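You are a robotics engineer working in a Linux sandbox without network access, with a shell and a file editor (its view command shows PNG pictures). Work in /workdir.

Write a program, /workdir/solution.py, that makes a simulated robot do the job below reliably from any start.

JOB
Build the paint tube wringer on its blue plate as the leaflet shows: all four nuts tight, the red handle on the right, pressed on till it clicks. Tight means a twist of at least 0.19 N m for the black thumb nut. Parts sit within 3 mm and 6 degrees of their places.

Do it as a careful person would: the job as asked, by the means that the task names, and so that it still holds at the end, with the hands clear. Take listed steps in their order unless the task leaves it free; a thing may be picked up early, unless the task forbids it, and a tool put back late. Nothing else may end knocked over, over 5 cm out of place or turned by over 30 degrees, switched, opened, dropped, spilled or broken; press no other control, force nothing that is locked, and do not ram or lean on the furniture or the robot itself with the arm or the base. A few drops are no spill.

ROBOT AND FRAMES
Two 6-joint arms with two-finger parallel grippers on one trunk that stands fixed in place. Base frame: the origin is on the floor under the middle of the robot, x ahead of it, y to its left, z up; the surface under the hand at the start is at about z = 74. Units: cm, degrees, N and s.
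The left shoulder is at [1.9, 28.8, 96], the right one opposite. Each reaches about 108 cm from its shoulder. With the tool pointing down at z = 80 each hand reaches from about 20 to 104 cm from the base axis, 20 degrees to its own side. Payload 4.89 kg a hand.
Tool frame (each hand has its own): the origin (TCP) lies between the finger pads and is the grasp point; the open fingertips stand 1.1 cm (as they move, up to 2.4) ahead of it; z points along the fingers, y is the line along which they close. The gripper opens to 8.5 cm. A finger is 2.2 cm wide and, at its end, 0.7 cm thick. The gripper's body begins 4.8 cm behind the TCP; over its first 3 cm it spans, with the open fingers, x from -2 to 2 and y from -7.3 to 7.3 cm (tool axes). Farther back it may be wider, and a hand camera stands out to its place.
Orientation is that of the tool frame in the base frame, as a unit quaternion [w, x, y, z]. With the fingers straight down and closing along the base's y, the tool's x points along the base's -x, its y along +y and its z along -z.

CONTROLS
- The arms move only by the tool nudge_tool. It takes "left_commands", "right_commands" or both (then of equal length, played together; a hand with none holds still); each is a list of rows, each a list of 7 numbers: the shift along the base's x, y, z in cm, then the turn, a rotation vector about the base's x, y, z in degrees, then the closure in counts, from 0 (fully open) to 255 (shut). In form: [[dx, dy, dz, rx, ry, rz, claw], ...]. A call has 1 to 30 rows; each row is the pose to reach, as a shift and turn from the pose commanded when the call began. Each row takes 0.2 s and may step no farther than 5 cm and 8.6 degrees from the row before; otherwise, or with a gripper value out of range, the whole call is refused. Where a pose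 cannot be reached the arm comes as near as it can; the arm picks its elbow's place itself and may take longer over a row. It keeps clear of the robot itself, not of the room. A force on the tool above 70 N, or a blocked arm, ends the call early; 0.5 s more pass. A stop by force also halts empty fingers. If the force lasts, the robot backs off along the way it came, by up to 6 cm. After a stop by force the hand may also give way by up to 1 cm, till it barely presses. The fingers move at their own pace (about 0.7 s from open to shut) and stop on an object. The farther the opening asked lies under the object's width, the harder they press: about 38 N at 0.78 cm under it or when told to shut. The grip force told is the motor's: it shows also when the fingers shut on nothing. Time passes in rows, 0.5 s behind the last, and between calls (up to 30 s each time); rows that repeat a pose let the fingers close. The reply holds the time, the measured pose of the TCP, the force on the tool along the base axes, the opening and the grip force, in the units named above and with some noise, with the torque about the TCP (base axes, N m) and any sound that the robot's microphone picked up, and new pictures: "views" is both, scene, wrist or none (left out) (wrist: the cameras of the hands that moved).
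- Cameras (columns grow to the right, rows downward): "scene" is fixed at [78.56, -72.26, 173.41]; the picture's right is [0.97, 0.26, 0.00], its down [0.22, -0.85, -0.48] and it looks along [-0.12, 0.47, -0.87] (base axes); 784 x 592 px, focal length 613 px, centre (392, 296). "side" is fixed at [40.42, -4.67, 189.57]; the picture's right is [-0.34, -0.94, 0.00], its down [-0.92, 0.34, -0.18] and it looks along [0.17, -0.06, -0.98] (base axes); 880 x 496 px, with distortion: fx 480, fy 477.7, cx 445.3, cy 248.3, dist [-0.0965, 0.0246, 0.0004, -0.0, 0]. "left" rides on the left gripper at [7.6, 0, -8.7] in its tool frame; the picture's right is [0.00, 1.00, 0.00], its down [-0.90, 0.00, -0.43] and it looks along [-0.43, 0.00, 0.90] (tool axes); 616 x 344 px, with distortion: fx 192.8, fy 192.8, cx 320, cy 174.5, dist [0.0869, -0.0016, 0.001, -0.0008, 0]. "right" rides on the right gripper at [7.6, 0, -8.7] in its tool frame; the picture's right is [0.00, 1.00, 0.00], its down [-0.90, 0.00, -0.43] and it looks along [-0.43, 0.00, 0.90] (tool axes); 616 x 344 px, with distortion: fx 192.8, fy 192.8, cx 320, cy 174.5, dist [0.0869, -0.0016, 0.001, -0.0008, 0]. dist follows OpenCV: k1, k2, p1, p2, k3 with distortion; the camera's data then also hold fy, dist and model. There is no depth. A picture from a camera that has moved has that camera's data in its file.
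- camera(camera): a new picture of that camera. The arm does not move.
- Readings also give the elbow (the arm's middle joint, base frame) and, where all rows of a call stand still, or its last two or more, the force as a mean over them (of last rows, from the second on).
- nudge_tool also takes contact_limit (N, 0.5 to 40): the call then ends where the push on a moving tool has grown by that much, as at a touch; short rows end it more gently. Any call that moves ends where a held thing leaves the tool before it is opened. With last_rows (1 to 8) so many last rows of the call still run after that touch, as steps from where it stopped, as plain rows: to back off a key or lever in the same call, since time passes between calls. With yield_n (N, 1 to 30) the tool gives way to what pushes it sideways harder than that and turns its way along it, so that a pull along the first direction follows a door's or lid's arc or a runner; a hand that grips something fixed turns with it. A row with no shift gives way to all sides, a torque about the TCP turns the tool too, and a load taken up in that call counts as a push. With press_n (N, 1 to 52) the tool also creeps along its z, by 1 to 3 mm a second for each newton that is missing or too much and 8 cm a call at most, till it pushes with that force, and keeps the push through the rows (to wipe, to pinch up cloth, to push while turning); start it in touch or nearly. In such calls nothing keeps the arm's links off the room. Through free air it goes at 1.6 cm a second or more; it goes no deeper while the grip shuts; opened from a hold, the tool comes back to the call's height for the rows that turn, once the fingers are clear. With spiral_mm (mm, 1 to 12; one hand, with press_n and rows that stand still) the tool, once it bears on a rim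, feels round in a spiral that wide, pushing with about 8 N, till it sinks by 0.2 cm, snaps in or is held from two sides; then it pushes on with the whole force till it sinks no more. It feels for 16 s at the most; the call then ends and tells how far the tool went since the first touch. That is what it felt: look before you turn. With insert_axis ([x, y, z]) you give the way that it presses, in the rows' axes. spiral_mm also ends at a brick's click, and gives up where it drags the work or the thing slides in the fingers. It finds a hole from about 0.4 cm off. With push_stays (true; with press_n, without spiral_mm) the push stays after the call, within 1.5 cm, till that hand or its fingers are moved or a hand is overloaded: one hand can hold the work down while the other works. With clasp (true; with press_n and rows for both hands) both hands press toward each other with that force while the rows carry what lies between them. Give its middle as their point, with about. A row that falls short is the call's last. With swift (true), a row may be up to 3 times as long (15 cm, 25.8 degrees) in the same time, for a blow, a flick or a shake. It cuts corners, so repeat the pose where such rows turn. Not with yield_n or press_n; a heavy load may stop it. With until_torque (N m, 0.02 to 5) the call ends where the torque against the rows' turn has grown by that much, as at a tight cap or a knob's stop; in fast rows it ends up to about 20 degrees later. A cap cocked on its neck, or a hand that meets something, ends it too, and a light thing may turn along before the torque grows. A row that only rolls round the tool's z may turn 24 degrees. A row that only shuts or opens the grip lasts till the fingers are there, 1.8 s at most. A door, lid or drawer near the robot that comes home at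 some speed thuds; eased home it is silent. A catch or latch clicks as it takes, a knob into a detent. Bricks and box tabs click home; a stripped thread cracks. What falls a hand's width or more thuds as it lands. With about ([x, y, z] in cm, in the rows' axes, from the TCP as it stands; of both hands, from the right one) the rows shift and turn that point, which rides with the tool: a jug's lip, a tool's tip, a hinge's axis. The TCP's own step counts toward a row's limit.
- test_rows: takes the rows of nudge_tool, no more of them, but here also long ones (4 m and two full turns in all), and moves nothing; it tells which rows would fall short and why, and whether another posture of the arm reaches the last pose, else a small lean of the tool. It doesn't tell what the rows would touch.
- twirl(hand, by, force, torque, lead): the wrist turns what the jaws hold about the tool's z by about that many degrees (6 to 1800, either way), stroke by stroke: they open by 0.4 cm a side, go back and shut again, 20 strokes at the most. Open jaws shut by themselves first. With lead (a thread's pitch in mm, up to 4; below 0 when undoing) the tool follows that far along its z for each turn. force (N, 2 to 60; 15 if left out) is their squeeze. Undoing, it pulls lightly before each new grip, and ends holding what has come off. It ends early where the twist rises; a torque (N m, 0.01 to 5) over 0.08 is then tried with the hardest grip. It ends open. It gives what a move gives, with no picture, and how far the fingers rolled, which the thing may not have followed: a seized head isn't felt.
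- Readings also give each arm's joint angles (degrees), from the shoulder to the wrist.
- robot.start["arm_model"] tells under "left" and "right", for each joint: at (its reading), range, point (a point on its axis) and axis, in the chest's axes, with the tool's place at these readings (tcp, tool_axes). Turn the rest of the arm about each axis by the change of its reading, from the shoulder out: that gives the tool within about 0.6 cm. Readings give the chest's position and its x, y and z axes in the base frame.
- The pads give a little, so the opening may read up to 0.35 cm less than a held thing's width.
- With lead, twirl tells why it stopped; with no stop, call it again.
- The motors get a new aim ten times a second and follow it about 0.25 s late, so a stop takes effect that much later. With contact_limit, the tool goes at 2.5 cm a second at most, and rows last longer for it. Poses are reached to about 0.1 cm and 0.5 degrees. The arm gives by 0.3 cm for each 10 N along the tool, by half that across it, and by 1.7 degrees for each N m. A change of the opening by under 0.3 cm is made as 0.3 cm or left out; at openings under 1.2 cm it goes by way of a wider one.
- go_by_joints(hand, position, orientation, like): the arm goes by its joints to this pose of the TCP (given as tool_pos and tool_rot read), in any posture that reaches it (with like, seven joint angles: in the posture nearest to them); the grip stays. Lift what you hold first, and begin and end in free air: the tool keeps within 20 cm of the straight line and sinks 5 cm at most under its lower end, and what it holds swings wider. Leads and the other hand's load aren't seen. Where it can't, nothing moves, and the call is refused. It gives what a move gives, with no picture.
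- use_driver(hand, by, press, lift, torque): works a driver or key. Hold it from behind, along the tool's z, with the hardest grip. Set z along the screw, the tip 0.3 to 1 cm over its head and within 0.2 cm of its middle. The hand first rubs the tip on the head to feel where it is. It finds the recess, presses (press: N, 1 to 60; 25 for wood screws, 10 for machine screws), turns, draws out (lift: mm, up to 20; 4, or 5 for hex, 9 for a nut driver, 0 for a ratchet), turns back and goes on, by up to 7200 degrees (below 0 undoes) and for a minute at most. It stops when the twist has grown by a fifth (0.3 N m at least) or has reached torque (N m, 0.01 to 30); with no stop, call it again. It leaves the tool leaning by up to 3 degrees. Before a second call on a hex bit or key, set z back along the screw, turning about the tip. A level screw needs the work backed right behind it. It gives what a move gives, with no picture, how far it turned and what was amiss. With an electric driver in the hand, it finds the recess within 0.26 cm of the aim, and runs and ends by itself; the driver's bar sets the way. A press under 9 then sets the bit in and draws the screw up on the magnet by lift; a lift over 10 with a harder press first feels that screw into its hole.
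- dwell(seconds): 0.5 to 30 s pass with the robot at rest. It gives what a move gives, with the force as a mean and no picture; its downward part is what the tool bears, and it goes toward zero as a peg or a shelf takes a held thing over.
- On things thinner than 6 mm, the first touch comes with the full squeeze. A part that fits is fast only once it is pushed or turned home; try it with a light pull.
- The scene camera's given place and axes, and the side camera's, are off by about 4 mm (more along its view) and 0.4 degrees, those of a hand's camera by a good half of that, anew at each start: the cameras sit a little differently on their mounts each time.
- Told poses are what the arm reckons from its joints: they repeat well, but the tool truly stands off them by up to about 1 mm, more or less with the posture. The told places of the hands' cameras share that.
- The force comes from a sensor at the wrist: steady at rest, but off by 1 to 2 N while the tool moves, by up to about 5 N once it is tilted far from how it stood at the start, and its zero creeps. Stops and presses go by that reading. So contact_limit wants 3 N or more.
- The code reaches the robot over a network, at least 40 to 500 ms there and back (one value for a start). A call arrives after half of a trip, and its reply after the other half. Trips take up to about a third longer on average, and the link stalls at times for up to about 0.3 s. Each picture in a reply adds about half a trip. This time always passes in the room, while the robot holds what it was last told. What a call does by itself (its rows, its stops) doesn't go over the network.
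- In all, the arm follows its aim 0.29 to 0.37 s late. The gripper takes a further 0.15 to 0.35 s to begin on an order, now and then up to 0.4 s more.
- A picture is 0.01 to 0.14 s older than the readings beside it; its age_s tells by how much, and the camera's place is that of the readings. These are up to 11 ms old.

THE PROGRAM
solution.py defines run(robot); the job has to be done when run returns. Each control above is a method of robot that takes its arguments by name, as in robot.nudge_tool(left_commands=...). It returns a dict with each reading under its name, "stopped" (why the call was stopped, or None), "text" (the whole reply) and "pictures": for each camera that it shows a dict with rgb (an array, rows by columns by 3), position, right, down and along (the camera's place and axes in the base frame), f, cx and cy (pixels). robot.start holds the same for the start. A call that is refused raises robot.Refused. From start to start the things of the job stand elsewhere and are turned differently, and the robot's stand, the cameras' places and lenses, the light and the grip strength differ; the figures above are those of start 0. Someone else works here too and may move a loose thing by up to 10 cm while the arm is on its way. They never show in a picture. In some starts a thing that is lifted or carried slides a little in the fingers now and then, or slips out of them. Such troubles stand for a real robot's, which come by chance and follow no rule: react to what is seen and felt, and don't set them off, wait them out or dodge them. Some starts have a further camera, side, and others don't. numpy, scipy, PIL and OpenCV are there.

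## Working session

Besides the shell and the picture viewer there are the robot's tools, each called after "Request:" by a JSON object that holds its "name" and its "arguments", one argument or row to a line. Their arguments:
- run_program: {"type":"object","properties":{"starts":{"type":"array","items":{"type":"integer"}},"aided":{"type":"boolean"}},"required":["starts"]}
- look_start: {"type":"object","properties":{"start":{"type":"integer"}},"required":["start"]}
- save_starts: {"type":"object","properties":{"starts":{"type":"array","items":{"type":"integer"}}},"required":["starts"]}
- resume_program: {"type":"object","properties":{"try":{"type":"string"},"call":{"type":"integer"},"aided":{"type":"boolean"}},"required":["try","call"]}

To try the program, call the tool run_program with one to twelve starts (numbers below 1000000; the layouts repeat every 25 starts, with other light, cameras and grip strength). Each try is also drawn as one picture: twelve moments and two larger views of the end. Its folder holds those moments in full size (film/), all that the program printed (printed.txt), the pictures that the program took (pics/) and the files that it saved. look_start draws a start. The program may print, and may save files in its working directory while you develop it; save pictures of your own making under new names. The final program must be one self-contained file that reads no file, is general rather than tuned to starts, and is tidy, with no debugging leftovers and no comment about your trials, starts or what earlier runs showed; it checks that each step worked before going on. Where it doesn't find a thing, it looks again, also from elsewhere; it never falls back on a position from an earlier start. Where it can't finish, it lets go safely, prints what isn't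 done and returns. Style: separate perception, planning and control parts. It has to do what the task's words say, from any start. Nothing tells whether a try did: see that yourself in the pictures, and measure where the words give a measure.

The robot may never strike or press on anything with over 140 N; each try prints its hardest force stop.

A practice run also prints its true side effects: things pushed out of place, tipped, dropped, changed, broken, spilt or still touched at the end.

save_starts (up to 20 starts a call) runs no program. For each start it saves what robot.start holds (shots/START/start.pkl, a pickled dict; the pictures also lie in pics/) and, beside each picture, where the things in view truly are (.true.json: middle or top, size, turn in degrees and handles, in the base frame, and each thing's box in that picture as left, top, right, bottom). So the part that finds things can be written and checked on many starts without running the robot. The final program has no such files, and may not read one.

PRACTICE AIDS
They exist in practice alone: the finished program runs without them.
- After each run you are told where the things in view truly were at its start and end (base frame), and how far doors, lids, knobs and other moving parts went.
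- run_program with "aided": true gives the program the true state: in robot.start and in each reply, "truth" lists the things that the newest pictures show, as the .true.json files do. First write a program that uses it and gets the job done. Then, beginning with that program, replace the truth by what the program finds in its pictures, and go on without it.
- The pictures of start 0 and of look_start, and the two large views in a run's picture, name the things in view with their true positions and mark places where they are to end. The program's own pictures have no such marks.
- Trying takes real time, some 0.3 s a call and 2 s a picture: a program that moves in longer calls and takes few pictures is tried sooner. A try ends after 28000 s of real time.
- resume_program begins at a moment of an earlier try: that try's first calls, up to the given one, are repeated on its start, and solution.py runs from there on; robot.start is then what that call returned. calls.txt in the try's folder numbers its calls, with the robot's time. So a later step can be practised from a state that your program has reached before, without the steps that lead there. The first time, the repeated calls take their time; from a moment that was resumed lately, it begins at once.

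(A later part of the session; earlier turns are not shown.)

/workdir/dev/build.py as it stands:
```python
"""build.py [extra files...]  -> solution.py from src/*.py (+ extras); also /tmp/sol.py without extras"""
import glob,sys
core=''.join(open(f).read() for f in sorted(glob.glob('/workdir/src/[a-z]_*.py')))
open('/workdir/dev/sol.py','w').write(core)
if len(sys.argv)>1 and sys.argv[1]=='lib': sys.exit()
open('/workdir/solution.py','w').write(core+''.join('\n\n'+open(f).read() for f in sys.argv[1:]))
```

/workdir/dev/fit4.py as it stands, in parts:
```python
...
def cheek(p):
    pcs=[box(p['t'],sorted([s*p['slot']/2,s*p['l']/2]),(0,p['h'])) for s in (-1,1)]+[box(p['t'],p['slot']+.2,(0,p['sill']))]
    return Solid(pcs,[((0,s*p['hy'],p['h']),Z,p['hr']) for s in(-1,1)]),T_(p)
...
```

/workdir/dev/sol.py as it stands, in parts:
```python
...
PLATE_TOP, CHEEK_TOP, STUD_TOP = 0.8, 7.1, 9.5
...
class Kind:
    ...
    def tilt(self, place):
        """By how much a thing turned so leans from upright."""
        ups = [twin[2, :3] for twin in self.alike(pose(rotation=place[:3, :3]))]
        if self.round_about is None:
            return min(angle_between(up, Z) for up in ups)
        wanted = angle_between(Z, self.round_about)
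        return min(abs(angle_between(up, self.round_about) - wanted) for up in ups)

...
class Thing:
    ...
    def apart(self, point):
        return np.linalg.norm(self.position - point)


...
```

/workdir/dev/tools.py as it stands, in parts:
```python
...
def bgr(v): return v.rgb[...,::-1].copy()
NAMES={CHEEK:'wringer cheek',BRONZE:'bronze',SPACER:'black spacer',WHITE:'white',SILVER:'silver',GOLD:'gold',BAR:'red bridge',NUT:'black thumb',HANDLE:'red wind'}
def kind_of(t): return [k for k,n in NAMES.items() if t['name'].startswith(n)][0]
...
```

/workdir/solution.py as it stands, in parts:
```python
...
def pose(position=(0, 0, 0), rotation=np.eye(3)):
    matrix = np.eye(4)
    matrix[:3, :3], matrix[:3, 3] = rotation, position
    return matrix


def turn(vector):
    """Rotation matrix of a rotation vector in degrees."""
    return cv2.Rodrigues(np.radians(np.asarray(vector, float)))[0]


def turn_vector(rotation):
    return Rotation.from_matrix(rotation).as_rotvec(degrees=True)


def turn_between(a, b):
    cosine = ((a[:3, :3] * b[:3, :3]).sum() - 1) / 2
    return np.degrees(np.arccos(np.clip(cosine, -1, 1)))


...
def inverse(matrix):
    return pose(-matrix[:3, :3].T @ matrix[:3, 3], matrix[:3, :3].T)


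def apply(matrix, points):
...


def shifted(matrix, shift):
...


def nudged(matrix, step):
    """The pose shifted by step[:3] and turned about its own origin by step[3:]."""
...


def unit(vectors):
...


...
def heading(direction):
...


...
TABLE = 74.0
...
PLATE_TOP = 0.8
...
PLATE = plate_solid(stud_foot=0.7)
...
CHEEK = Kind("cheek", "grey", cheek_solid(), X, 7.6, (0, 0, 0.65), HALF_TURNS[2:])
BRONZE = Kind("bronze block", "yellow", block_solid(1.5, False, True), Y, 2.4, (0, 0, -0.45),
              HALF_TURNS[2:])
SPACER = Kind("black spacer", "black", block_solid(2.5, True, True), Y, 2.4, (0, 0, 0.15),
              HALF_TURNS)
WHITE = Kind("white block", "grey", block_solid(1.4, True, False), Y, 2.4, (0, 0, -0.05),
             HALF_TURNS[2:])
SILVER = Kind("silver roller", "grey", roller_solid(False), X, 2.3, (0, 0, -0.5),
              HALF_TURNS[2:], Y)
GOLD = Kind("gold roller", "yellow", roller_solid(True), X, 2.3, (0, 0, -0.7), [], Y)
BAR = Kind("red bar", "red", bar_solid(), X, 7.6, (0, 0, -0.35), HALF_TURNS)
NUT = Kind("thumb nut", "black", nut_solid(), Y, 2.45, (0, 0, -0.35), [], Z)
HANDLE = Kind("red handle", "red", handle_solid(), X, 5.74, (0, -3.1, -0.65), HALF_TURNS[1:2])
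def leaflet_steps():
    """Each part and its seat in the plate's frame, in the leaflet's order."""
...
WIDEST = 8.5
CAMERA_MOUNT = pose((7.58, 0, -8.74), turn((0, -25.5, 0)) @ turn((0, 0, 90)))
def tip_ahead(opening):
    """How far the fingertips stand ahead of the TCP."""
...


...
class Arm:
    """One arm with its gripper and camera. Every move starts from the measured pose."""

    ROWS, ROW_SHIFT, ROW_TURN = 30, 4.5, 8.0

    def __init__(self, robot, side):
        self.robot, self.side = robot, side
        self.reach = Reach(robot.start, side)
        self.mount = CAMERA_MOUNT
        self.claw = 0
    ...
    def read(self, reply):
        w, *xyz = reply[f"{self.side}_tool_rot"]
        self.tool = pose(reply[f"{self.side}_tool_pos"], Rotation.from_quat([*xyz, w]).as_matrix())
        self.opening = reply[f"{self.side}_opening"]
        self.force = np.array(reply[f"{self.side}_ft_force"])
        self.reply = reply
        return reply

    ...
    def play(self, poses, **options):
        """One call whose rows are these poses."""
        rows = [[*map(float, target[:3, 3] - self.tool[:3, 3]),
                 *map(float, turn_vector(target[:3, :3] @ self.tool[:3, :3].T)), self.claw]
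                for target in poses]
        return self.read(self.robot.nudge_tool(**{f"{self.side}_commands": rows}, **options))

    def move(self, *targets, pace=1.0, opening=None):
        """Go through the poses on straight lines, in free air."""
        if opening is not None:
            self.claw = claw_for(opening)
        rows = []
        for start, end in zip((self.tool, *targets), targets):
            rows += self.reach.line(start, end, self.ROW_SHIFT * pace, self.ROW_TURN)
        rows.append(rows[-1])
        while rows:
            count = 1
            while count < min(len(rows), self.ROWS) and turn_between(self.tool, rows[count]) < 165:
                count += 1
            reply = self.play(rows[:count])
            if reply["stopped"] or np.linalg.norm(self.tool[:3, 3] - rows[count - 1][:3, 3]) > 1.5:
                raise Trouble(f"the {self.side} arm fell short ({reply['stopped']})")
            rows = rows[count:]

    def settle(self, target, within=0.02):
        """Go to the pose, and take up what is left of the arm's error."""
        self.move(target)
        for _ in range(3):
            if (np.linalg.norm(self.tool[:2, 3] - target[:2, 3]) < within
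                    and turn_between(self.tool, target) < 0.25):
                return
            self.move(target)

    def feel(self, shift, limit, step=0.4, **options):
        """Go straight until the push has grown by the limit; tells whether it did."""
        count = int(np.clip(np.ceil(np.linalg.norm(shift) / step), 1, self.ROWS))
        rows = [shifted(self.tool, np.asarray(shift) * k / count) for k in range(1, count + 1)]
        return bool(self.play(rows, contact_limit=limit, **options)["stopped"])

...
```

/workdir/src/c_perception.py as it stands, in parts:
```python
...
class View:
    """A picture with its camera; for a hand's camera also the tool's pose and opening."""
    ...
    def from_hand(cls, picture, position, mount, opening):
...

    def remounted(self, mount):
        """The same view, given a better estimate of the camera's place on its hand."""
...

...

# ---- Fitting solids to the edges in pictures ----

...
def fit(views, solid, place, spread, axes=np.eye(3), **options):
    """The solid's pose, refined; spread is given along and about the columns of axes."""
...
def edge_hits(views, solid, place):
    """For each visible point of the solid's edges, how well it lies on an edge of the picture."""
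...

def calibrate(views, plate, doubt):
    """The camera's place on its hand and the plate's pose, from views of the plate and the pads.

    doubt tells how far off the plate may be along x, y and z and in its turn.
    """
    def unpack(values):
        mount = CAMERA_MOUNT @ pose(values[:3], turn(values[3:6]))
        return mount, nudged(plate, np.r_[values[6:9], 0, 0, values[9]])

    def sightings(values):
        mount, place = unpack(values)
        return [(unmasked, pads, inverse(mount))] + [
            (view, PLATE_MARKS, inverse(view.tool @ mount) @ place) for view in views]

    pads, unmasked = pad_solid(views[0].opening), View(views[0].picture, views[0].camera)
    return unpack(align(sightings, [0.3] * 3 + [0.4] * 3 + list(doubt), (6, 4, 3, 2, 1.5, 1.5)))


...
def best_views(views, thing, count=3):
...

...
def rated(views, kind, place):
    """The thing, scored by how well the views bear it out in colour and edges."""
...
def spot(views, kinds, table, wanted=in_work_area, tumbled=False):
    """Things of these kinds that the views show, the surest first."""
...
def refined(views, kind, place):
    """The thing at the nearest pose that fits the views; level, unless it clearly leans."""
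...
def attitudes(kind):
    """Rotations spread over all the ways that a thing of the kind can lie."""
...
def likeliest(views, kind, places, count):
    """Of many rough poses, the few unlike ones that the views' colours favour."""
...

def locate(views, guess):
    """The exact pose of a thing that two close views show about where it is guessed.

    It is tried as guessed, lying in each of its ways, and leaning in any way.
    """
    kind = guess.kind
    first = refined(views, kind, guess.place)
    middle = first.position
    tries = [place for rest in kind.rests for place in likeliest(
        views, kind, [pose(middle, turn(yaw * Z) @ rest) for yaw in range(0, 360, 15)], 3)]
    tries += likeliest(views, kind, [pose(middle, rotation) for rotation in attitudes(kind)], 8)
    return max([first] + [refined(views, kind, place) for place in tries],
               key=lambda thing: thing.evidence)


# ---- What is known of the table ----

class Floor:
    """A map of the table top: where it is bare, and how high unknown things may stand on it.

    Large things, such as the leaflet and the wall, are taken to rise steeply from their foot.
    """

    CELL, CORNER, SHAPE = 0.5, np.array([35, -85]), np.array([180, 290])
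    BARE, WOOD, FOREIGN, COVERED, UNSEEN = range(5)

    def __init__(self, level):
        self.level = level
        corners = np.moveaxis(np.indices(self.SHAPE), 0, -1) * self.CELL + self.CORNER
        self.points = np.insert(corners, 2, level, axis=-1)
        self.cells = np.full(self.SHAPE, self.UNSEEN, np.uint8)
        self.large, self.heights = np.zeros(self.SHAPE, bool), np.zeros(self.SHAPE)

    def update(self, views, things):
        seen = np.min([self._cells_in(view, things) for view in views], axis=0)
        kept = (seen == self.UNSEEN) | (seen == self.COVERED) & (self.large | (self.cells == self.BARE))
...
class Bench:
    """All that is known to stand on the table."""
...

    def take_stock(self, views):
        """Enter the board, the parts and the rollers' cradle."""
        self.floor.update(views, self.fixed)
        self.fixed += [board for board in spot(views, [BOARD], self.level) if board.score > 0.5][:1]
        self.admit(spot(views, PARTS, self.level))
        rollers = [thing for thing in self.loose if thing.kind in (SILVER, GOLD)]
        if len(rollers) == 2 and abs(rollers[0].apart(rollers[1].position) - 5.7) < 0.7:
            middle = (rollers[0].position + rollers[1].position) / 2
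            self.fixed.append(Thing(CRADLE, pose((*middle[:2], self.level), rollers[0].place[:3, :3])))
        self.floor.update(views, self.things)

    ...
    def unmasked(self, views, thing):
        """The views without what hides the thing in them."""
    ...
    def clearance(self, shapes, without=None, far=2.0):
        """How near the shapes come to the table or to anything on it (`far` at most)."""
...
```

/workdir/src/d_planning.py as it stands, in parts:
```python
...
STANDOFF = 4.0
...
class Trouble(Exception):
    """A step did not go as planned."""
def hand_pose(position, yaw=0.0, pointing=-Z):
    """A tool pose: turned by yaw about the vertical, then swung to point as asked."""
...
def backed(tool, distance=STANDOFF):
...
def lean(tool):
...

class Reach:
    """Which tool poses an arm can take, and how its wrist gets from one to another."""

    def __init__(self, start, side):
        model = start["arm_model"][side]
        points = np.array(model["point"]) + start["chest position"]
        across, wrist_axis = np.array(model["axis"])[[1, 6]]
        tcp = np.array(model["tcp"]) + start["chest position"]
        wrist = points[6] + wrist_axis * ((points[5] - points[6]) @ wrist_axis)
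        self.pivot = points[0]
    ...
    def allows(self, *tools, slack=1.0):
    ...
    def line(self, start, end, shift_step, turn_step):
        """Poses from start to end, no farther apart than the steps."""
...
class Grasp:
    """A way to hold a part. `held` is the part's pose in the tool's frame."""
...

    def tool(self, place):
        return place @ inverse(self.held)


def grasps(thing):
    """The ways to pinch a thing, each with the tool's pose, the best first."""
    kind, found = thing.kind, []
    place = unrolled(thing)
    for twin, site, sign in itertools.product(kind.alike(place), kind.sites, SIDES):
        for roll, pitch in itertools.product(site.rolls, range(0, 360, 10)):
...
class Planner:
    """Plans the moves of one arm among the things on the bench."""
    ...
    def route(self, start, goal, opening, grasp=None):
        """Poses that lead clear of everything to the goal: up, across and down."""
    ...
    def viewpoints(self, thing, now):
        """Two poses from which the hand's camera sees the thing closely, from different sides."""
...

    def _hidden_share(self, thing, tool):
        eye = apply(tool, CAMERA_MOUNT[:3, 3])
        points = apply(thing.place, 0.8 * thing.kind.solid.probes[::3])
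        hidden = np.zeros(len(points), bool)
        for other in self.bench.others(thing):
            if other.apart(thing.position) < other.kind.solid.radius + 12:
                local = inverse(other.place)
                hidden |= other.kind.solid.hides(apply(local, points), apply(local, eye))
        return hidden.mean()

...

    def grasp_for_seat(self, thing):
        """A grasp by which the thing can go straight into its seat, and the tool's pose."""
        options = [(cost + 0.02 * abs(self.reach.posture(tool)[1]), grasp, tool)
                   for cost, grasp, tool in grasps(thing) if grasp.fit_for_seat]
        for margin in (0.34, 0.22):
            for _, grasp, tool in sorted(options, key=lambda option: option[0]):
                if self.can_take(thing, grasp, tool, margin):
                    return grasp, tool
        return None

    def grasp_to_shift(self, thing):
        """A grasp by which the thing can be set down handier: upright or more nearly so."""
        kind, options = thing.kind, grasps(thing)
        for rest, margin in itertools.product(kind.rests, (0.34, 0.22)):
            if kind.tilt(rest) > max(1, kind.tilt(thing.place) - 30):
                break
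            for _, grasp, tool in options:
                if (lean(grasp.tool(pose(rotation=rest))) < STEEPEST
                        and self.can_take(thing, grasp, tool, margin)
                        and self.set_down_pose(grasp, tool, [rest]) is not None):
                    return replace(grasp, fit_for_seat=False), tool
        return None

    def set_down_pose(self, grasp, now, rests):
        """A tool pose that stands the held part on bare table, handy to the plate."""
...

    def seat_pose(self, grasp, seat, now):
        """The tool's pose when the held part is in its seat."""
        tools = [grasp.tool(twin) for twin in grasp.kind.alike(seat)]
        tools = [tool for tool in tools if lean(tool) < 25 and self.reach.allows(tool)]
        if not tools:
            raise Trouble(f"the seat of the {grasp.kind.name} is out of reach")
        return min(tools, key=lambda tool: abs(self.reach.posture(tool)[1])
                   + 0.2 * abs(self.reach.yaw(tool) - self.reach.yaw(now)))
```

```bash
cd /workdir && python - <<'E'
import re
p='src/c_perception.py'; s=open(p).read()
old=s[s.index('def locate(views, guess):'):s.index('# ---- What is known of the table ----')]
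new='''def locate(views, guess):
    """The exact pose of a thing that two close views show about where it is guessed.

    It is tried as guessed, lying in each of its ways, and leaning in any way.
    """
    kind = guess.kind
    best = refined(views, kind, guess.place)
    for _ in range(2):
        middle = best.position
        tries = [place for rest in kind.rests for place in likeliest(
            views, kind, [pose(middle, turn(yaw * Z) @ rest) for yaw in range(0, 360, 15)], 3)]
        tries += likeliest(views, kind, [pose(middle, way) for way in attitudes(kind)], 8)
        best = max([best] + [refined(views, kind, place) for place in tries],
                   key=lambda thing: thing.evidence)
        if not 0.3 < best.score < 0.68:
            break
    return best


def seen_again(views, thing):
    """The thing as newer views show it, if it has stayed about where it was."""
    place = fit(views, thing.kind.solid, thing.place, [0.15, 0.15, 0.01, 0, 0, 1.5],
                reaches=(3, 2, 1.5))
    hits = edge_hits(views, thing.kind.solid, place)
    return Thing(thing.kind, place, hits.sum() / max(len(hits), 40))


def in_fingers(view, kind, held):
    """The pose in the tool's frame of a part that is held about so."""
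    place = fit([view], kind.solid, view.tool @ held, [0.3, 0.03, 0.3, 0.3, 4, 0.3],
                view.tool[:3, :3], reaches=(4, 3, 2, 1.5))
    return inverse(view.tool) @ place


'''
s=s.replace(old,new); open(p,'w').write(s)

p='src/d_planning.py'; s=open(p).read()
s=s.replace('''class Reach:
''','''PARKED = {"left": hand_pose((45, 48, TABLE + 38)), "right": hand_pose((50, -55, TABLE + 34))}
SURVEY = {"left": [(58, 20, 0), (72, 20, 0), (82, 20, 25)],
          "right": [(58, -46, 0), (58, -13, 0), (72, -13, 0), (82, -13, 25), (82, -46, 25),
                    (72, -46, 0)]}


def survey_poses(side, yaw):
    """Poses from which a hand's camera sees its side of the table."""
    return [hand_pose((x, y, TABLE + 23), yaw, turn(-slant * Y) @ -Z)
            for x, y, slant in SURVEY[side]]


def plate_poses(plate):
    """Poses from which the right hand's camera sees the plate and its studs from all sides."""
    return [hand_pose(plate.position + offset, yaw) for offset, yaw in (
        ((0, 0, 15), -100), ((3, -4, 13), 0), ((3, 4, 13), 0), ((0, 0, 15), 100))]


class Reach:
''',1)
s=s.replace('''    def tool(self, place):
        return place @ inverse(self.held)
''','''    def tool(self, place):
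        return place @ inverse(self.held)

    def closed_on(self, held):
        """The grasp that results when the fingers square up a part that lies so between them."""
        x, _, z = held[:3, 3] - self.held[:3, 3]
        pitch = turn_vector(held[:3, :3] @ self.held[:3, :3].T)[1]
        return replace(self, held=nudged(self.held, np.array([x, 0, z, 0, pitch, 0])))
''',1)
open(p,'w').write(s)
E
cat > src/e_control.py <<'E'


# ======================================================================================
# Control
# ======================================================================================

LIGHT_TOUCH = 5
NUT_TORQUE, NUT_PITCH = 0.3, 1.0
HANDLE_BORE, HANDLE_PUSH = 1.6, 55


def claw_for(opening):
    return int(round(255 * np.clip(1 - opening / WIDEST, 0, 1)))


class Arm:
    """One arm with its gripper and camera. Every move starts from the measured pose."""

    ROWS, ROW_SHIFT, ROW_TURN = 30, 4.5, 8.0

    def __init__(self, robot, side):
        self.robot, self.side = robot, side
        self.reach = Reach(robot.start, side)
        self.mount = CAMERA_MOUNT
        self.claw = 0
        self.grasp = None
        self.heard = []
        self.read(robot.start)

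    def read(self, reply):
        w, *xyz = reply[f"{self.side}_tool_rot"]
        self.tool = pose(reply[f"{self.side}_tool_pos"], Rotation.from_quat([*xyz, w]).as_matrix())
        self.opening = reply[f"{self.side}_opening"]
        self.force = np.array(reply[f"{self.side}_ft_force"])
        self.heard += [line for line in reply["text"].splitlines() if line.startswith("heard")]
        return reply

    @property
    def position(self):
        return self.tool[:3, 3]

    @property
    def tip_height(self):
        return apply(self.tool, tip_ahead(self.opening) * Z)[2]

    @property
    def holding(self):
        return self.grasp is not None and abs(self.opening - self.grasp.width) < 0.4

    @property
    def load(self):
        return Thing(self.grasp.kind, self.tool @ self.grasp.held)

    def look(self):
        picture = self.play([self.tool], views="wrist")["pictures"][self.side]
        return View.from_hand(picture, self.position, self.mount, self.opening)

    def play(self, poses, **options):
        """One call whose rows are these poses."""
        rows = [[*map(float, target[:3, 3] - self.position),
                 *map(float, turn_vector(target[:3, :3] @ self.tool[:3, :3].T)), self.claw]
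                for target in poses]
        reply = self.read(self.robot.nudge_tool(**{f"{self.side}_commands": rows}, **options))
        if self.grasp is not None and not self.holding:
            raise Trouble(f"the {self.grasp.kind.name} has slipped out of the fingers")
        return reply

    def move(self, *targets, pace=1.0):
        """Go through the poses on straight lines, in free air."""
        rows = []
        for start, end in zip((self.tool, *targets), targets):
            rows += self.reach.line(start, end, self.ROW_SHIFT * pace, self.ROW_TURN)
        rows.append(rows[-1])
        while rows:
            count = 1
            while count < min(len(rows), self.ROWS) and turn_between(self.tool, rows[count]) < 165:
                count += 1
            reply = self.play(rows[:count])
            if reply["stopped"] or np.linalg.norm(self.position - rows[count - 1][:3, 3]) > 1.5:
                raise Trouble(f"the {self.side} arm fell short ({reply['stopped']})")
            rows = rows[count:]

    def settle(self, target):
        """Go to the pose, and take up what is left of the arm's error."""
        for _ in range(4):
            self.move(target, pace=0.4)
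            error = np.linalg.norm(self.position - target[:3, 3])
            if error < 0.035 and turn_between(self.tool, target) < 0.25:
                return

    def feel(self, shift, limit=LIGHT_TOUCH, step=0.4):
        """Go straight until the push has grown by the limit; tells whether it did."""
        count = int(np.clip(np.ceil(np.linalg.norm(shift) / step), 1, self.ROWS))
        rows = [shifted(self.tool, shift * k / count) for k in range(1, count + 1)]
        return bool(self.play(rows, contact_limit=limit)["stopped"])

    def grip(self, opening):
        if self.claw != claw_for(opening):
            self.claw = claw_for(opening)
            self.play([self.tool])

    def let_go(self, gap=0.8):
        """Open by the gap; gives the part as it was left."""
        thing, self.grasp = self.load, None
        self.grip(self.opening + gap)
        return thing

    def twirl(self, by):
        """Screw the nut between the fingers; gives the angle, and whether it met a stop."""
        self.grasp = None
        reply = self.read(self.robot.twirl(hand=self.side, by=by, torque=NUT_TORQUE,
                                           lead=float(np.copysign(NUT_PITCH, by))))
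        self.claw = claw_for(self.opening)
        return reply.get("fingers rolled", 0), "torque asked for" in (reply["stopped"] or "")


class Hands:
    """Takes the arms about the bench, one at a time, and picks parts up and sets them down."""

    def __init__(self, robot):
        self.right, self.left = Arm(robot, "right"), Arm(robot, "left")
        self.bench = None
        self.working = self.left

    def planner(self, arm):
        return Planner(self.bench, arm.reach)

    def go(self, arm, goal):
        """Travel clear of all that is known, once the other arm has made room."""
        if self.working is not arm:
            self.park()
            self.working = arm
        way = self.planner(arm).route(arm.tool, goal, arm.opening, arm.grasp) if self.bench else [goal]
        arm.move(*way, pace=0.6 if arm.grasp else 1.0)

    def park(self):
        self.go(self.working, PARKED[self.working.side])

    def look_from(self, arm, tools):
        views = []
        for tool in tools:
            self.go(arm, tool)
            arm.grip(WIDEST)
            views.append(arm.look())
        return views

    def withdraw(self, arm):
        """Draw the hand back along its fingers until they are clear of what is around them."""
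        planner = self.planner(arm)
        for back in np.arange(1.5, 12, 0.5):
            if planner.clearance(backed(arm.tool, back), WIDEST) > 1 and planner.clearance(
                    backed(arm.tool, back), 0) > 0.5:
                break
        arm.move(backed(arm.tool, back), pace=0.3)

    def pick_up(self, arm, thing, grasp, tool):
        name = thing.kind.name
        arm.grip(grasp.opening)
        self.go(arm, backed(tool))
        seen = seen_again(self.bench.unmasked([arm.look()], thing), thing)
        if seen.score < 0.25:
            raise Trouble(f"the {name} is no longer where it was")
        correction = seen.place @ inverse(thing.place)
        thing.place, place = seen.place, correction @ tool @ grasp.held
        tool = grasp.tool(place)
        arm.settle(backed(tool, 0.8 * STANDOFF))
        arm.feel(tool[:3, 3] - arm.position)
        if np.linalg.norm(tool[:3, 3] - arm.position) > 0.3:
            raise Trouble(f"the fingers met something on their way to the {name}")
        grasp = grasp.closed_on(inverse(arm.tool) @ place)
        arm.grip(0)
        if abs(arm.opening - grasp.width) > 0.35:
            arm.grip(grasp.opening)
            raise Trouble(f"the fingers did not close on the {name} as they should")
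        self.bench.loose.remove(thing)
        arm.grasp = grasp
        arm.as_taken = in_fingers(arm.look(), grasp.kind, grasp.held)
        arm.move(shifted(arm.tool, 2 * Z), pace=0.2)

    def check_grasp(self, arm):
        view = arm.look()
        now = in_fingers(view, arm.grasp.kind, arm.as_taken)
        return view, now

    def set_down(self, arm):
        """Stand the held part on a bare spot of the table."""
        planner, kind = self.planner(arm), arm.grasp.kind
        for _ in range(4):
            tool = planner.set_down_pose(arm.grasp, arm.tool, kind.rests)
            if tool is None:
                break
            self.go(arm, shifted(tool, 3 * Z))
            view, _ = self.check_grasp(arm)
            self.bench.floor.update([view], self.bench.things + [arm.load])
            if planner.clearance(shifted(tool, 0.5 * Z), arm.grasp.opening, arm.grasp) > 0.4:
                arm.feel(-3.6 * Z, 4, step=0.25)
                self.bench.loose.append(arm.let_go())
                return self.withdraw(arm)
        raise Trouble(f"there is no room to set the {kind.name} down")


class Scout:
    """Finds the plate and the parts with the hands' cameras."""

    def __init__(self, hands):
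        self.hands = hands
        self.last_seen = {}

    def survey(self, yaw):
        hands = self.hands
        return {arm: hands.look_from(arm, filter(arm.reach.allows, survey_poses(arm.side, yaw)))
                for arm in (hands.left, hands.right)}

    def set_up(self):
        """Find the plate, calibrate the cameras on it and take stock of the parts."""
        hands = self.hands
        right, left = hands.right, hands.left
        for yaw in (0, 60, -60):
            views = self.survey(yaw)
            plates = spot(views[right], [PLATE], TABLE)
            if plates and plates[0].score > 0.4:
                break
        else:
            raise Trouble("the plate is nowhere to be seen")
        plate = plates[0]
        close = best_views(views[right], plate) + hands.look_from(right, plate_poses(plate))
        right.mount, plate.place = calibrate(close, plate.place, (1, 1, 0.1, 3))
        plate.place[2, 3] = self.touch_plate(plate) - PLATE_TOP
        right.mount, plate.place = calibrate(close, plate.place, (1, 1, 0.005, 3))
        left.mount, _ = calibrate(views[left], plate.place, (0.03, 0.03, 0.03, 0.05))
        hands.bench = Bench(plate)
        hands.bench.take_stock([view.remounted(arm.mount) for arm in views for view in views[arm]])

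    def touch_plate(self, plate):
        """The height of the plate's top, felt behind the studs."""
        arm = self.hands.right
        above = hand_pose(apply(plate.place, (4.2, 0, 15)), 90)
        arm.move(above)
        arm.grip(0)
        arm.move(shifted(above, (PLATE_TOP + tip_ahead(0) + 1 - 15) * Z), pace=0.6)
        touched = arm.feel(-2 * Z, 4, step=0.1)
        height = arm.tip_height
        arm.move(above)
        if not touched:
            raise Trouble("the plate is not where it was seen")
        return height

    def arms_for(self, point):
        """Both arms, the one that is better placed to work at the point first."""
        right, left = self.hands.right, self.hands.left
        near = right.reach.allows(hand_pose(point + 2 * Z), hand_pose(point + 10 * Z))
        if near or (np.linalg.norm(point - right.reach.pivot)
                    < np.linalg.norm(point - left.reach.pivot)):
            return right, left
        return left, right

    def find(self, kind):
        """A loose part of the kind, whose pose has just been measured."""
        bench = self.hands.bench
        for search, sure in ((None, 0.55), (0, 0.55), (100, 0.55), (-100, 0.45)):
            if search is not None:
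                bench.search([view for views in self.survey(search).values() for view in views], kind)
            for _ in range(2 * kind.count + 2):
                if kind in self.last_seen:
                    self.look_around(self.last_seen.pop(kind), kind)
                things = [thing for thing in bench.loose if thing.kind is kind]
                if not things:
                    break
                thing = min(things, key=lambda thing: thing.apart(bench.plate.position))
                if self.inspect(thing, sure):
                    return thing
            if search == 100:
                bench.mistaken.clear()
        raise Trouble(f"no {kind.name} is to be seen")

    def look_around(self, point, kind):
        """Look for a missing part from several sides of where it was last."""
        bench, arm = self.hands.bench, self.arms_for(point)[0]
        tools = self.hands.planner(arm).overlooks(point)
        bench.search(self.hands.look_from(arm, tools), kind)

    def inspect(self, thing, sure):
        """Measure the thing's pose from close by; tells whether it is there."""
        bench, arm = self.hands.bench, self.arms_for(thing.position)[0]
        views = self.hands.look_from(arm, self.hands.planner(arm).viewpoints(thing, arm.tool))
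        found = locate(bench.unmasked(views, thing), thing)
        if found.score < sure:
            bench.loose.remove(thing)
            bench.mistaken.append(thing)
            self.last_seen[thing.kind] = thing.position
            return False
        thing.place, thing.score = found.place, found.score
        bench.floor.update(views, bench.things)
        return True


class Builder:
    """Works through the leaflet. The right hand builds; either hand fetches."""

    ATTEMPTS = 8

    def __init__(self, robot):
        self.hands = Hands(robot)
        self.scout = Scout(self.hands)
        self.arm = self.hands.right
        self.to_do = leaflet_steps()

    @property
    def bench(self):
        return self.hands.bench

    def build(self):
        self.scout.set_up()
        while self.to_do:
            kind, seat = self.to_do[0]
            self.install(Thing(kind, self.bench.plate.place @ pose(seat)))
            self.to_do.pop(0)

    def install(self, seat):
        for _ in range(self.ATTEMPTS):
            try:
                if self.fetch(seat.kind):
                    return self.seat(seat)
            except Trouble as trouble:
                print(f"{seat.kind.name}: {trouble}")
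                self.recover()
        raise Trouble(f"the {seat.kind.name} could not be fitted")

    def fetch(self, kind):
        """Take a part so that it can go into its seat, or else set it down handier."""
        hands = self.hands
        thing = self.scout.find(kind)
        if plan := hands.planner(self.arm).grasp_for_seat(thing):
            hands.pick_up(self.arm, thing, *plan)
            return True
        for arm in self.scout.arms_for(thing.position):
            if plan := hands.planner(arm).grasp_to_shift(thing):
                hands.pick_up(arm, thing, *plan)
                hands.set_down(arm)
                return False
        raise Trouble(f"the {kind.name} lies where the fingers cannot take it")

    def recover(self):
        """Come back to an empty hand in free air."""
        arm = self.hands.working
        if arm.holding:
            arm.move(shifted(arm.tool, 2 * Z), pace=0.3)
            return self.hands.set_down(arm)
        if arm.grasp is not None:
            self.scout.last_seen[arm.grasp.kind] = arm.load.position
            arm.grasp = None
        self.hands.withdraw(arm)

    def seat(self, seat):
        kind = seat.kind
        if kind is HANDLE:
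            self.press_on(seat)
        else:
            self.lower_into(seat)
        if kind is NUT:
            self.tighten(seat)
        else:
            self.arm.let_go(0.35 if kind is SILVER else 0.8)
        self.bench.fixed.append(seat)
        self.hands.withdraw(self.arm)
        if kind is WHITE:
            self.press_down(seat)
        self.confirm(seat)

    def line_up(self, seat, offset):
        """Bring the held part to an offset from its seat; gives the tool's pose at the seat."""
        arm, planner = self.arm, self.hands.planner(self.arm)
        target = planner.seat_pose(arm.grasp, seat.place, arm.tool)
        self.hands.go(arm, shifted(target, offset + 1.0 * unit(offset)))
        self.hands.check_grasp(arm)
        arm.settle(shifted(target, offset))
        return target

    def lower_into(self, seat):
        arm, kind = self.arm, seat.kind
        depth = self.bench.level + kind.mouth + 0.35 - seat.position[2]
        target = self.line_up(seat, depth * Z)
        beyond = 0 if kind is WHITE else 0.5
        arm.feel((kind.short - beyond - depth) * Z)
        if arm.position[2] - target[2, 3] > kind.short + 0.35:
            arm.play([arm.tool] * 3, press_n=8, spiral_mm=4, insert_axis=[0, 0, -1])
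        if arm.position[2] - target[2, 3] > kind.short + 0.35:
            arm.move(shifted(arm.tool, (target[2, 3] + depth - arm.position[2]) * Z), pace=0.3)
            raise Trouble("it did not go down into its seat")

    def press_down(self, seat):
        """Push a top block down with shut fingers, until it is flush with its cheek."""
        arm, flush = self.arm, self.bench.level + CHEEK_TOP
        above = hand_pose((*seat.position[:2], flush + tip_ahead(0) + 1.5),
                          180 * round(arm.reach.yaw(arm.tool) / 180))
        arm.grip(0)
        arm.settle(above)
        arm.feel(-2 * Z, 10, step=0.2)
        proud = arm.tip_height - flush
        self.hands.withdraw(arm)
        if proud > 0.25:
            raise Trouble("it stands proud of its cheek")

    def tighten(self, seat):
        for _ in range(6):
            _, stopped = self.arm.twirl(1800)
            if stopped:
                return
        raise Trouble("it does not tighten")

    def press_on(self, seat):
        """Slide the handle onto the gold roller's shaft and push until it clicks."""
        arm, along = self.arm, seat.place[:3, 1]
        target = self.line_up(seat, -(HANDLE_BORE + 0.5) * along)
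        arm.heard.clear()
        rest = arm.force
        arm.feel((HANDLE_BORE + 1) * along, 8, step=0.15)
        if (target[:3, 3] - arm.position) @ along > 0.5:
            arm.move(shifted(arm.tool, -2 * along), pace=0.3)
            raise Trouble("it did not slide onto the shaft")
        for _ in range(10):
            if any("snap" in sound for sound in arm.heard) or (rest - arm.force) @ along > HANDLE_PUSH:
                break
            arm.play([shifted(arm.tool, 0.3 * along)] * 2)
        for _ in range(2):
            arm.play([shifted(arm.tool, -0.035 * ((rest - arm.force) @ along) * along)] * 2)

    def confirm(self, seat):
        self.arm.grip(WIDEST)
        view = self.arm.look()
        return rated(self.bench.unmasked([view], seat), seat.kind, seat.place)

    def finish(self):
        """Leave both hands empty and clear of the work."""
        if self.hands.working.grasp is not None:
            self.recover()
        self.hands.park()


def run(robot):
    builder = Builder(robot)
    try:
        builder.build()
        print("The wringer is built.")
    except (Trouble, robot.Refused) as trouble:
        print(f"Stopped: {trouble}. Not done:", ", ".join(kind.name for kind, _ in builder.to_do))
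    builder.finish()
E
python - <<'E'
p='/workdir/src/d_planning.py'; s=open(p).read()
s=s.replace('''    def _hidden_share(self, thing, tool):''','''    def overlooks(self, point):
        """Poses from which the hand's camera sees the table around a point, from three sides."""
        outward, tools = heading(point - self.reach.pivot), []
        for yaw in (-110, 0, 110):
            for back in range(0, 30, 4):
                above = np.r_[point[:2], self.bench.level + 15] - back * (turn(outward * Z) @ X)
                tool = hand_pose(above, outward + yaw)
                if self.reach.allows(tool) and self.clearance(tool, WIDEST) > 1.5:
                    tools.append(tool)
                    break
        return tools

    def _hidden_share(self, thing, tool):''',1)
open(p,'w').write(s)
E
cat > dev/log.py <<'E'
# ---- development logging (not part of the program) ----
import pickle, sys, time, traceback
np.set_printoptions(precision=2, suppress=True, linewidth=200)
_T = open('trace.txt', 'w'); _V = []; _S = dict(n=0, t=0, truth=None)
def _p6(T): return np.r_[T[:3, 3], turn_vector(T[:3, :3])].round(2)
def _note(*a): print(*a, file=_T, flush=True)
def _stack():
    f, out = sys._getframe(2), []
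    while f and f.f_code.co_name not in ('run', '_run'):
        if not f.f_code.co_name.startswith(('_', '<')) and f.f_code.co_name not in ('play', 'read', 'build', 'install'): out.append(f.f_code.co_name)
        f = f.f_back
    return '>'.join(out[::-1])
_read = Arm.read
def _r(self, reply):
    _read(self, reply)
    if reply is not self.robot.start:
        _S['n'] += 1; _S['t'] = reply['time']
        if reply.get('truth'): _S['truth'] = reply['truth']
        extra = [l[:110] for l in reply['text'].split('\n') if l and not l.startswith(('left_', 'right_', 'time', 'chest', 'truth', 'right joints', 'left joints'))]
        _note('#%d %.0fs %s %s' % (_S['n'], reply['time'], self.side[0], _stack()), self.tool[:3, 3].round(2), 'yaw%.0f ln%.0f' % (self.reach.yaw(self.tool), lean(self.tool)), 'F', self.force, 'w', self.opening, extra or '')
    return reply
Arm.read = _r
_look = Arm.look
def _l(self):
    v = _look(self); pic = dict(v.picture); pic['rgb'] = cv2.imencode('.png', pic['rgb'])[1]
    _V.append(dict(n=_S['n'], tag=_stack(), side=self.side, pic=pic, pos=self.position.copy(), opening=self.opening, mount=self.mount,
                   held=None if self.grasp is None else (self.grasp.kind.name, self.grasp.held), truth=_S['truth'],
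                   bench=_B[0].bench and [[(t.kind.name, t.place.copy(), t.score) for t in l] for l in (_B[0].bench.fixed, _B[0].bench.loose)]))
    return v
Arm.look = _l
_B = []
_init = Hands.__init__
def _i(self, robot): _init(self, robot); _B.append(self)
Hands.__init__ = _i
_NAMES = {CHEEK: 'wringer cheek', BRONZE: 'bronze', SPACER: 'black spacer', WHITE: 'white', SILVER: 'silver', GOLD: 'gold', BAR: 'red bridge', NUT: 'black thumb', HANDLE: 'red wind'}
def _true(kind, p):
    c = [t for t in _S['truth'] or [] if t['name'].startswith(_NAMES.get(kind, '?'))]
    if not c: return ''
    t = min(c, key=lambda t: np.linalg.norm(t['centre'] - p))
    return 'TRUE-%s tilt %s' % (np.array(t['centre']) - p, t['tilt'])
def _show(x):
    if isinstance(x, Thing): return '%s %s tilt%.0f sc%.2f ev%.0f %s' % (x.kind.name, _p6(x.place), x.kind.tilt(x.place), x.score, x.evidence, _true(x.kind, x.position))
    if isinstance(x, Grasp): return 'Grasp(%s w%.1f o%.1f seat%d)' % (_p6(x.held), x.width, x.opening, x.fit_for_seat)
    if isinstance(x, np.ndarray) and x.shape == (4, 4): return str(_p6(x))
    if isinstance(x, (list, tuple)): return '[' + ', '.join(map(_show, x)) + ']'
    if isinstance(x, View): return 'view'
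    return repr(x)[:80]
def _wrap(owner, name, after=None):
    f = owner[name] if isinstance(owner, dict) else getattr(owner, name)
    def _w(*a, **k):
        t = time.process_time(); r = f(*a, **k)
        _note('   =', name, after(r, *a) if after else _show(r), 'cpu%.1f' % (time.process_time() - t)); return r
    owner.__setitem__(name, _w) if isinstance(owner, dict) else setattr(owner, name, _w)
for _n in ('locate', 'seen_again', 'calibrate'): _wrap(globals(), _n)
_wrap(globals(), 'in_fingers', lambda r, v, k, h: '%s d%s r%s hits%.2f %s' % (k.name, r[:3, 3] - h[:3, 3], turn_vector(r[:3, :3] @ h[:3, :3].T), edge_hits([v], k.solid, v.tool @ r).mean(), _true(k, (v.tool @ r)[:3, 3])))
for _n in ('grasp_for_seat', 'grasp_to_shift', 'set_down_pose', 'seat_pose'): _wrap(Planner, _n)
_wrap(Builder, 'confirm')
_wrap(Builder, 'lower_into', lambda r, b, s: 'load-seat %s' % (b.arm.load.position - s.position))
_wrap(Scout, 'touch_plate')
for _n in ('take_stock', 'search'): _wrap(Bench, _n, lambda r, b, *a: ''.join('\n      ' + _show(t) for t in (b.things if len(a) == 1 else [t for t in b.loose if t.kind is a[1]])))
_ti = Trouble.__init__
def _t(self, *a): _ti(self, *a); _note('   ! TROUBLE', *a)
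Trouble.__init__ = _t
_run = run
def run(robot):
    try: _run(robot)
    except Exception: _note(traceback.format_exc()); raise
    finally: pickle.dump(_V, open('views.pkl', 'wb')); print('calls', _S['n'], 'time', _S['t'], 'cpu %.0f' % time.process_time())
E
python dev/build.py dev/log.py && python -c "
import runpy,os; os.chdir('/tmp'); runpy.run_path('/workdir/solution.py'); print('ok')"
```

```text
ok
```

Request:
{"name": "run_program", "arguments": {
  "starts": [0,51,53],
  "aided": true
}}

```text
start 0: the program ran to its end; ended at 1833 s after 555 calls; force stops 0; side effects: none; picture: runs/008_start0/film.png
truly, at the start (base frame, cm): wringer cheek middle [85.0, -13.3, 77.1], turned 10.0 degrees; bronze bearing block middle [56.1, -9.0, 74.7], turned 48.0 degrees; black spacer block middle [76.6, 9.9, 75.2], turned 41.0 degrees; white bearing block middle [50.9, 4.7, 74.7], turned -43.0 degrees; red bridge bar middle [67.7, -32.0, 76.1], turned -88.0 degrees; wringer cheek middle [85.2, -1.2, 77.1], turned 85.0 degrees; bronze bearing block middle [72.5, 2.8, 74.7], turned 8.0 degrees; black spacer block middle [87.6, 16.2, 75.2], turned -144.0 degrees; white bearing block middle [76.4, 18.2, 74.7], turned -25.0 degrees; red bridge bar middle [67.9, -36.8, 76.1], turned -88.0 degrees; silver roller middle [80.1, -31.8, 76.7], turned 136.0 degrees; gold roller middle [85.1, -34.5, 76.7], turned 116.0 degrees; black thumb nut middle [53.8, -23.7, 74.6], turned 23.0 degrees; black thumb nut middle [56.1, -37.7, 74.6], turned -56.0 degrees; black thumb nut middle [57.2, -52.9, 74.6], turned -55.0 degrees; black thumb nut middle [73.9, -46.4, 75.1], turned -178.0 degrees
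truly, at the end (base frame, cm): wringer cheek middle [73.5, -8.8, 77.9], turned 90.0 degrees; bronze bearing block middle [73.5, -19.3, 76.3], turned 90.0 degrees; black spacer block middle [73.5, -8.7, 78.3], turned 90.0 degrees; white bearing block middle [73.5, -8.7, 80.3], turned -90.0 degrees; red bridge bar middle [73.5, -8.7, 81.6], turned -89.0 degrees; wringer cheek middle [73.5, -19.4, 77.9], turned 90.0 degrees; bronze bearing block middle [73.5, -8.7, 76.3], turned -90.0 degrees; black spacer block middle [73.5, -19.3, 78.3], turned -90.0 degrees; white bearing block middle [73.5, -19.3, 80.3], turned -90.0 degrees; red bridge bar middle [73.5, -19.3, 81.6], turned -90.0 degrees; silver roller middle [73.5, -14.1, 77.1], turned 5.0 degrees; gold roller middle [73.5, -14.7, 79.6], turned 54.0 degrees; black thumb nut middle [76.1, -8.7, 82.7], turned 4.0 degrees; black thumb nut middle [76.1, -19.3, 82.7], turned -55.0 degrees; black thumb nut middle [70.9, -19.3, 82.7], turned -44.0 degrees; black thumb nut middle [70.9, -8.7, 82.7], turned 132.0 degrees
The wringer is built.
calls 555 time 1833.0 cpu 129

start 51: the program ran to its end; ended at 316 s after 92 calls; force stops 0; side effects: none; picture: runs/008_start51/film.png
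truly, at the start (base frame, cm): wringer cheek middle [75.9, 12.2, 77.1], turned 137.0 degrees; bronze bearing block middle [60.6, -11.7, 74.7], turned 170.0 degrees; black spacer block middle [52.5, -9.6, 75.2], turned -93.0 degrees; white bearing block middle [67.8, 25.1, 74.7], turned -152.0 degrees; red bridge bar middle [67.2, -30.8, 76.1], turned -99.0 degrees; wringer cheek middle [89.4, 30.2, 77.1], turned -159.0 degrees; bronze bearing block middle [75.6, 21.4, 74.7], turned 81.0 degrees; black spacer block middle [83.2, -1.5, 75.2], turned -33.0 degrees; white bearing block middle [70.6, 5.5, 74.7], turned 51.0 degrees; red bridge bar middle [66.4, -35.6, 76.1], turned -99.0 degrees; silver roller middle [79.3, -31.1, 76.7], turned 130.0 degrees; gold roller middle [84.1, -34.3, 76.7], turned 110.0 degrees; black thumb nut middle [47.3, -25.1, 74.6], turned 72.0 degrees; black thumb nut middle [68.2, -41.7, 75.4], turned -99.0 degrees; black thumb nut middle [54.7, -38.0, 74.6], turned 105.0 degrees; black thumb nut middle [61.7, -45.6, 75.4], turned -65.0 degrees
truly, at the end (base frame, cm): wringer cheek middle [78.5, 11.9, 74.8], turned 162.0 degrees; bronze bearing block middle [60.6, -11.7, 74.7], turned 170.0 degrees; black spacer block middle [52.5, -9.6, 75.2], turned -93.0 degrees; white bearing block middle [67.8, 25.1, 74.7], turned -152.0 degrees; red bridge bar middle [67.2, -30.8, 76.1], turned -99.0 degrees; wringer cheek middle [89.4, 30.2, 77.1], turned -159.0 degrees; bronze bearing block middle [75.6, 21.4, 74.7], turned 81.0 degrees; black spacer block middle [83.2, -1.5, 75.2], turned -33.0 degrees; white bearing block middle [70.6, 5.5, 74.7], turned 51.0 degrees; red bridge bar middle [66.4, -35.6, 76.1], turned -99.0 degrees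; silver roller middle [79.3, -31.1, 76.7], turned 130.0 degrees; gold roller middle [84.1, -34.3, 76.7], turned 110.0 degrees; black thumb nut middle [47.3, -25.1, 74.6], turned 72.0 degrees; black thumb nut middle [68.2, -41.7, 75.4], turned -99.0 degrees; black thumb nut middle [54.7, -38.0, 74.6], turned 105.0 degrees; black thumb nut middle [61.7, -45.6, 75.4], turned -65.0 degrees
cheek: the cheek has slipped out of the fingers
cheek: the cheek lies where the fingers cannot take it
cheek: the cheek lies where the fingers cannot take it
cheek: the cheek lies where the fingers cannot take it
cheek: the cheek lies where the fingers cannot take it
cheek: the cheek lies where the fingers cannot take it
cheek: the cheek lies where the fingers cannot take it
cheek: the cheek lies where the fingers cannot take it
Stopped: the cheek could not be fitted. Not done: cheek, cheek, bronze block, bronze block, silver roller, black spacer, black spacer, gold roller, white block, white block, red bar, red bar, thumb nut, thumb nut, thumb nut, thumb nut, red handle
calls 92 time 315.3 cpu 87

start 53: the program ran to its end; ended at 905 s after 384 calls; force stops 0; side effects: none; picture: runs/008_start53/film.png
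truly, at the start (base frame, cm): wringer cheek middle [95.2, -22.9, 77.1], turned -120.0 degrees; bronze bearing block middle [94.8, -12.2, 74.7], turned -81.0 degrees; black spacer block middle [67.4, -6.2, 75.2], turned -126.0 degrees; white bearing block middle [89.1, 14.8, 74.7], turned -69.0 degrees; red bridge bar middle [77.6, -36.6, 76.1], turned -91.0 degrees; wringer cheek middle [79.8, 4.5, 77.1], turned -28.0 degrees; bronze bearing block middle [87.0, -4.5, 74.7], turned -28.0 degrees; black spacer block middle [67.9, -14.9, 75.2], turned 122.0 degrees; white bearing block middle [99.3, 11.6, 74.7], turned 69.0 degrees; red bridge bar middle [77.5, -41.4, 76.1], turned -91.0 degrees; silver roller middle [88.4, -43.4, 76.7], turned 163.0 degrees; gold roller middle [94.1, -43.4, 76.7], turned 143.0 degrees; black thumb nut middle [68.9, -40.0, 74.6], turned 42.0 degrees; black thumb nut middle [81.8, -47.7, 75.4], turned -37.0 degrees; black thumb nut middle [76.7, -55.8, 75.1], turned 48.0 degrees; black thumb nut middle [81.6, -53.8, 75.4], turned -110.0 degrees
truly, at the end (base frame, cm): wringer cheek middle [83.4, -24.3, 77.9], turned -90.0 degrees; bronze bearing block middle [83.5, -13.7, 76.3], turned -90.0 degrees; black spacer block middle [83.4, -24.3, 78.3], turned -90.0 degrees; white bearing block middle [83.5, -13.7, 80.3], turned -90.0 degrees; red bridge bar middle [77.6, -36.6, 76.1], turned -91.0 degrees; wringer cheek middle [83.5, -13.7, 77.9], turned 90.0 degrees; bronze bearing block middle [83.5, -24.3, 76.3], turned -90.0 degrees; black spacer block middle [83.5, -13.7, 78.3], turned 90.0 degrees; white bearing block middle [99.3, 11.6, 74.7], turned 69.0 degrees; red bridge bar middle [77.5, -41.4, 76.1], turned -91.0 degrees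; silver roller middle [83.5, -19.0, 77.1], turned -173.0 degrees; gold roller middle [83.5, -19.8, 79.6], turned 180.0 degrees; black thumb nut middle [68.9, -40.0, 74.6], turned 42.0 degrees; black thumb nut middle [81.8, -47.7, 75.4], turned -37.0 degrees; black thumb nut middle [76.7, -55.8, 75.1], turned 48.0 degrees; black thumb nut middle [81.6, -53.8, 75.4], turned -110.0 degrees
bronze block: the bronze block is no longer where it was
white block: the white block lies where the fingers cannot take it
white block: the white block lies where the fingers cannot take it
white block: the white block lies where the fingers cannot take it
white block: the white block lies where the fingers cannot take it
white block: the white block lies where the fingers cannot take it
white block: the white block lies where the fingers cannot take it
white block: the white block lies where the fingers cannot take it
white block: the white block lies where the fingers cannot take it
Stopped: the white block could not be fitted. Not done: white block, red bar, red bar, thumb nut, thumb nut, thumb nut, thumb nut, red handle
calls 384 time 905.1 cpu 165
```

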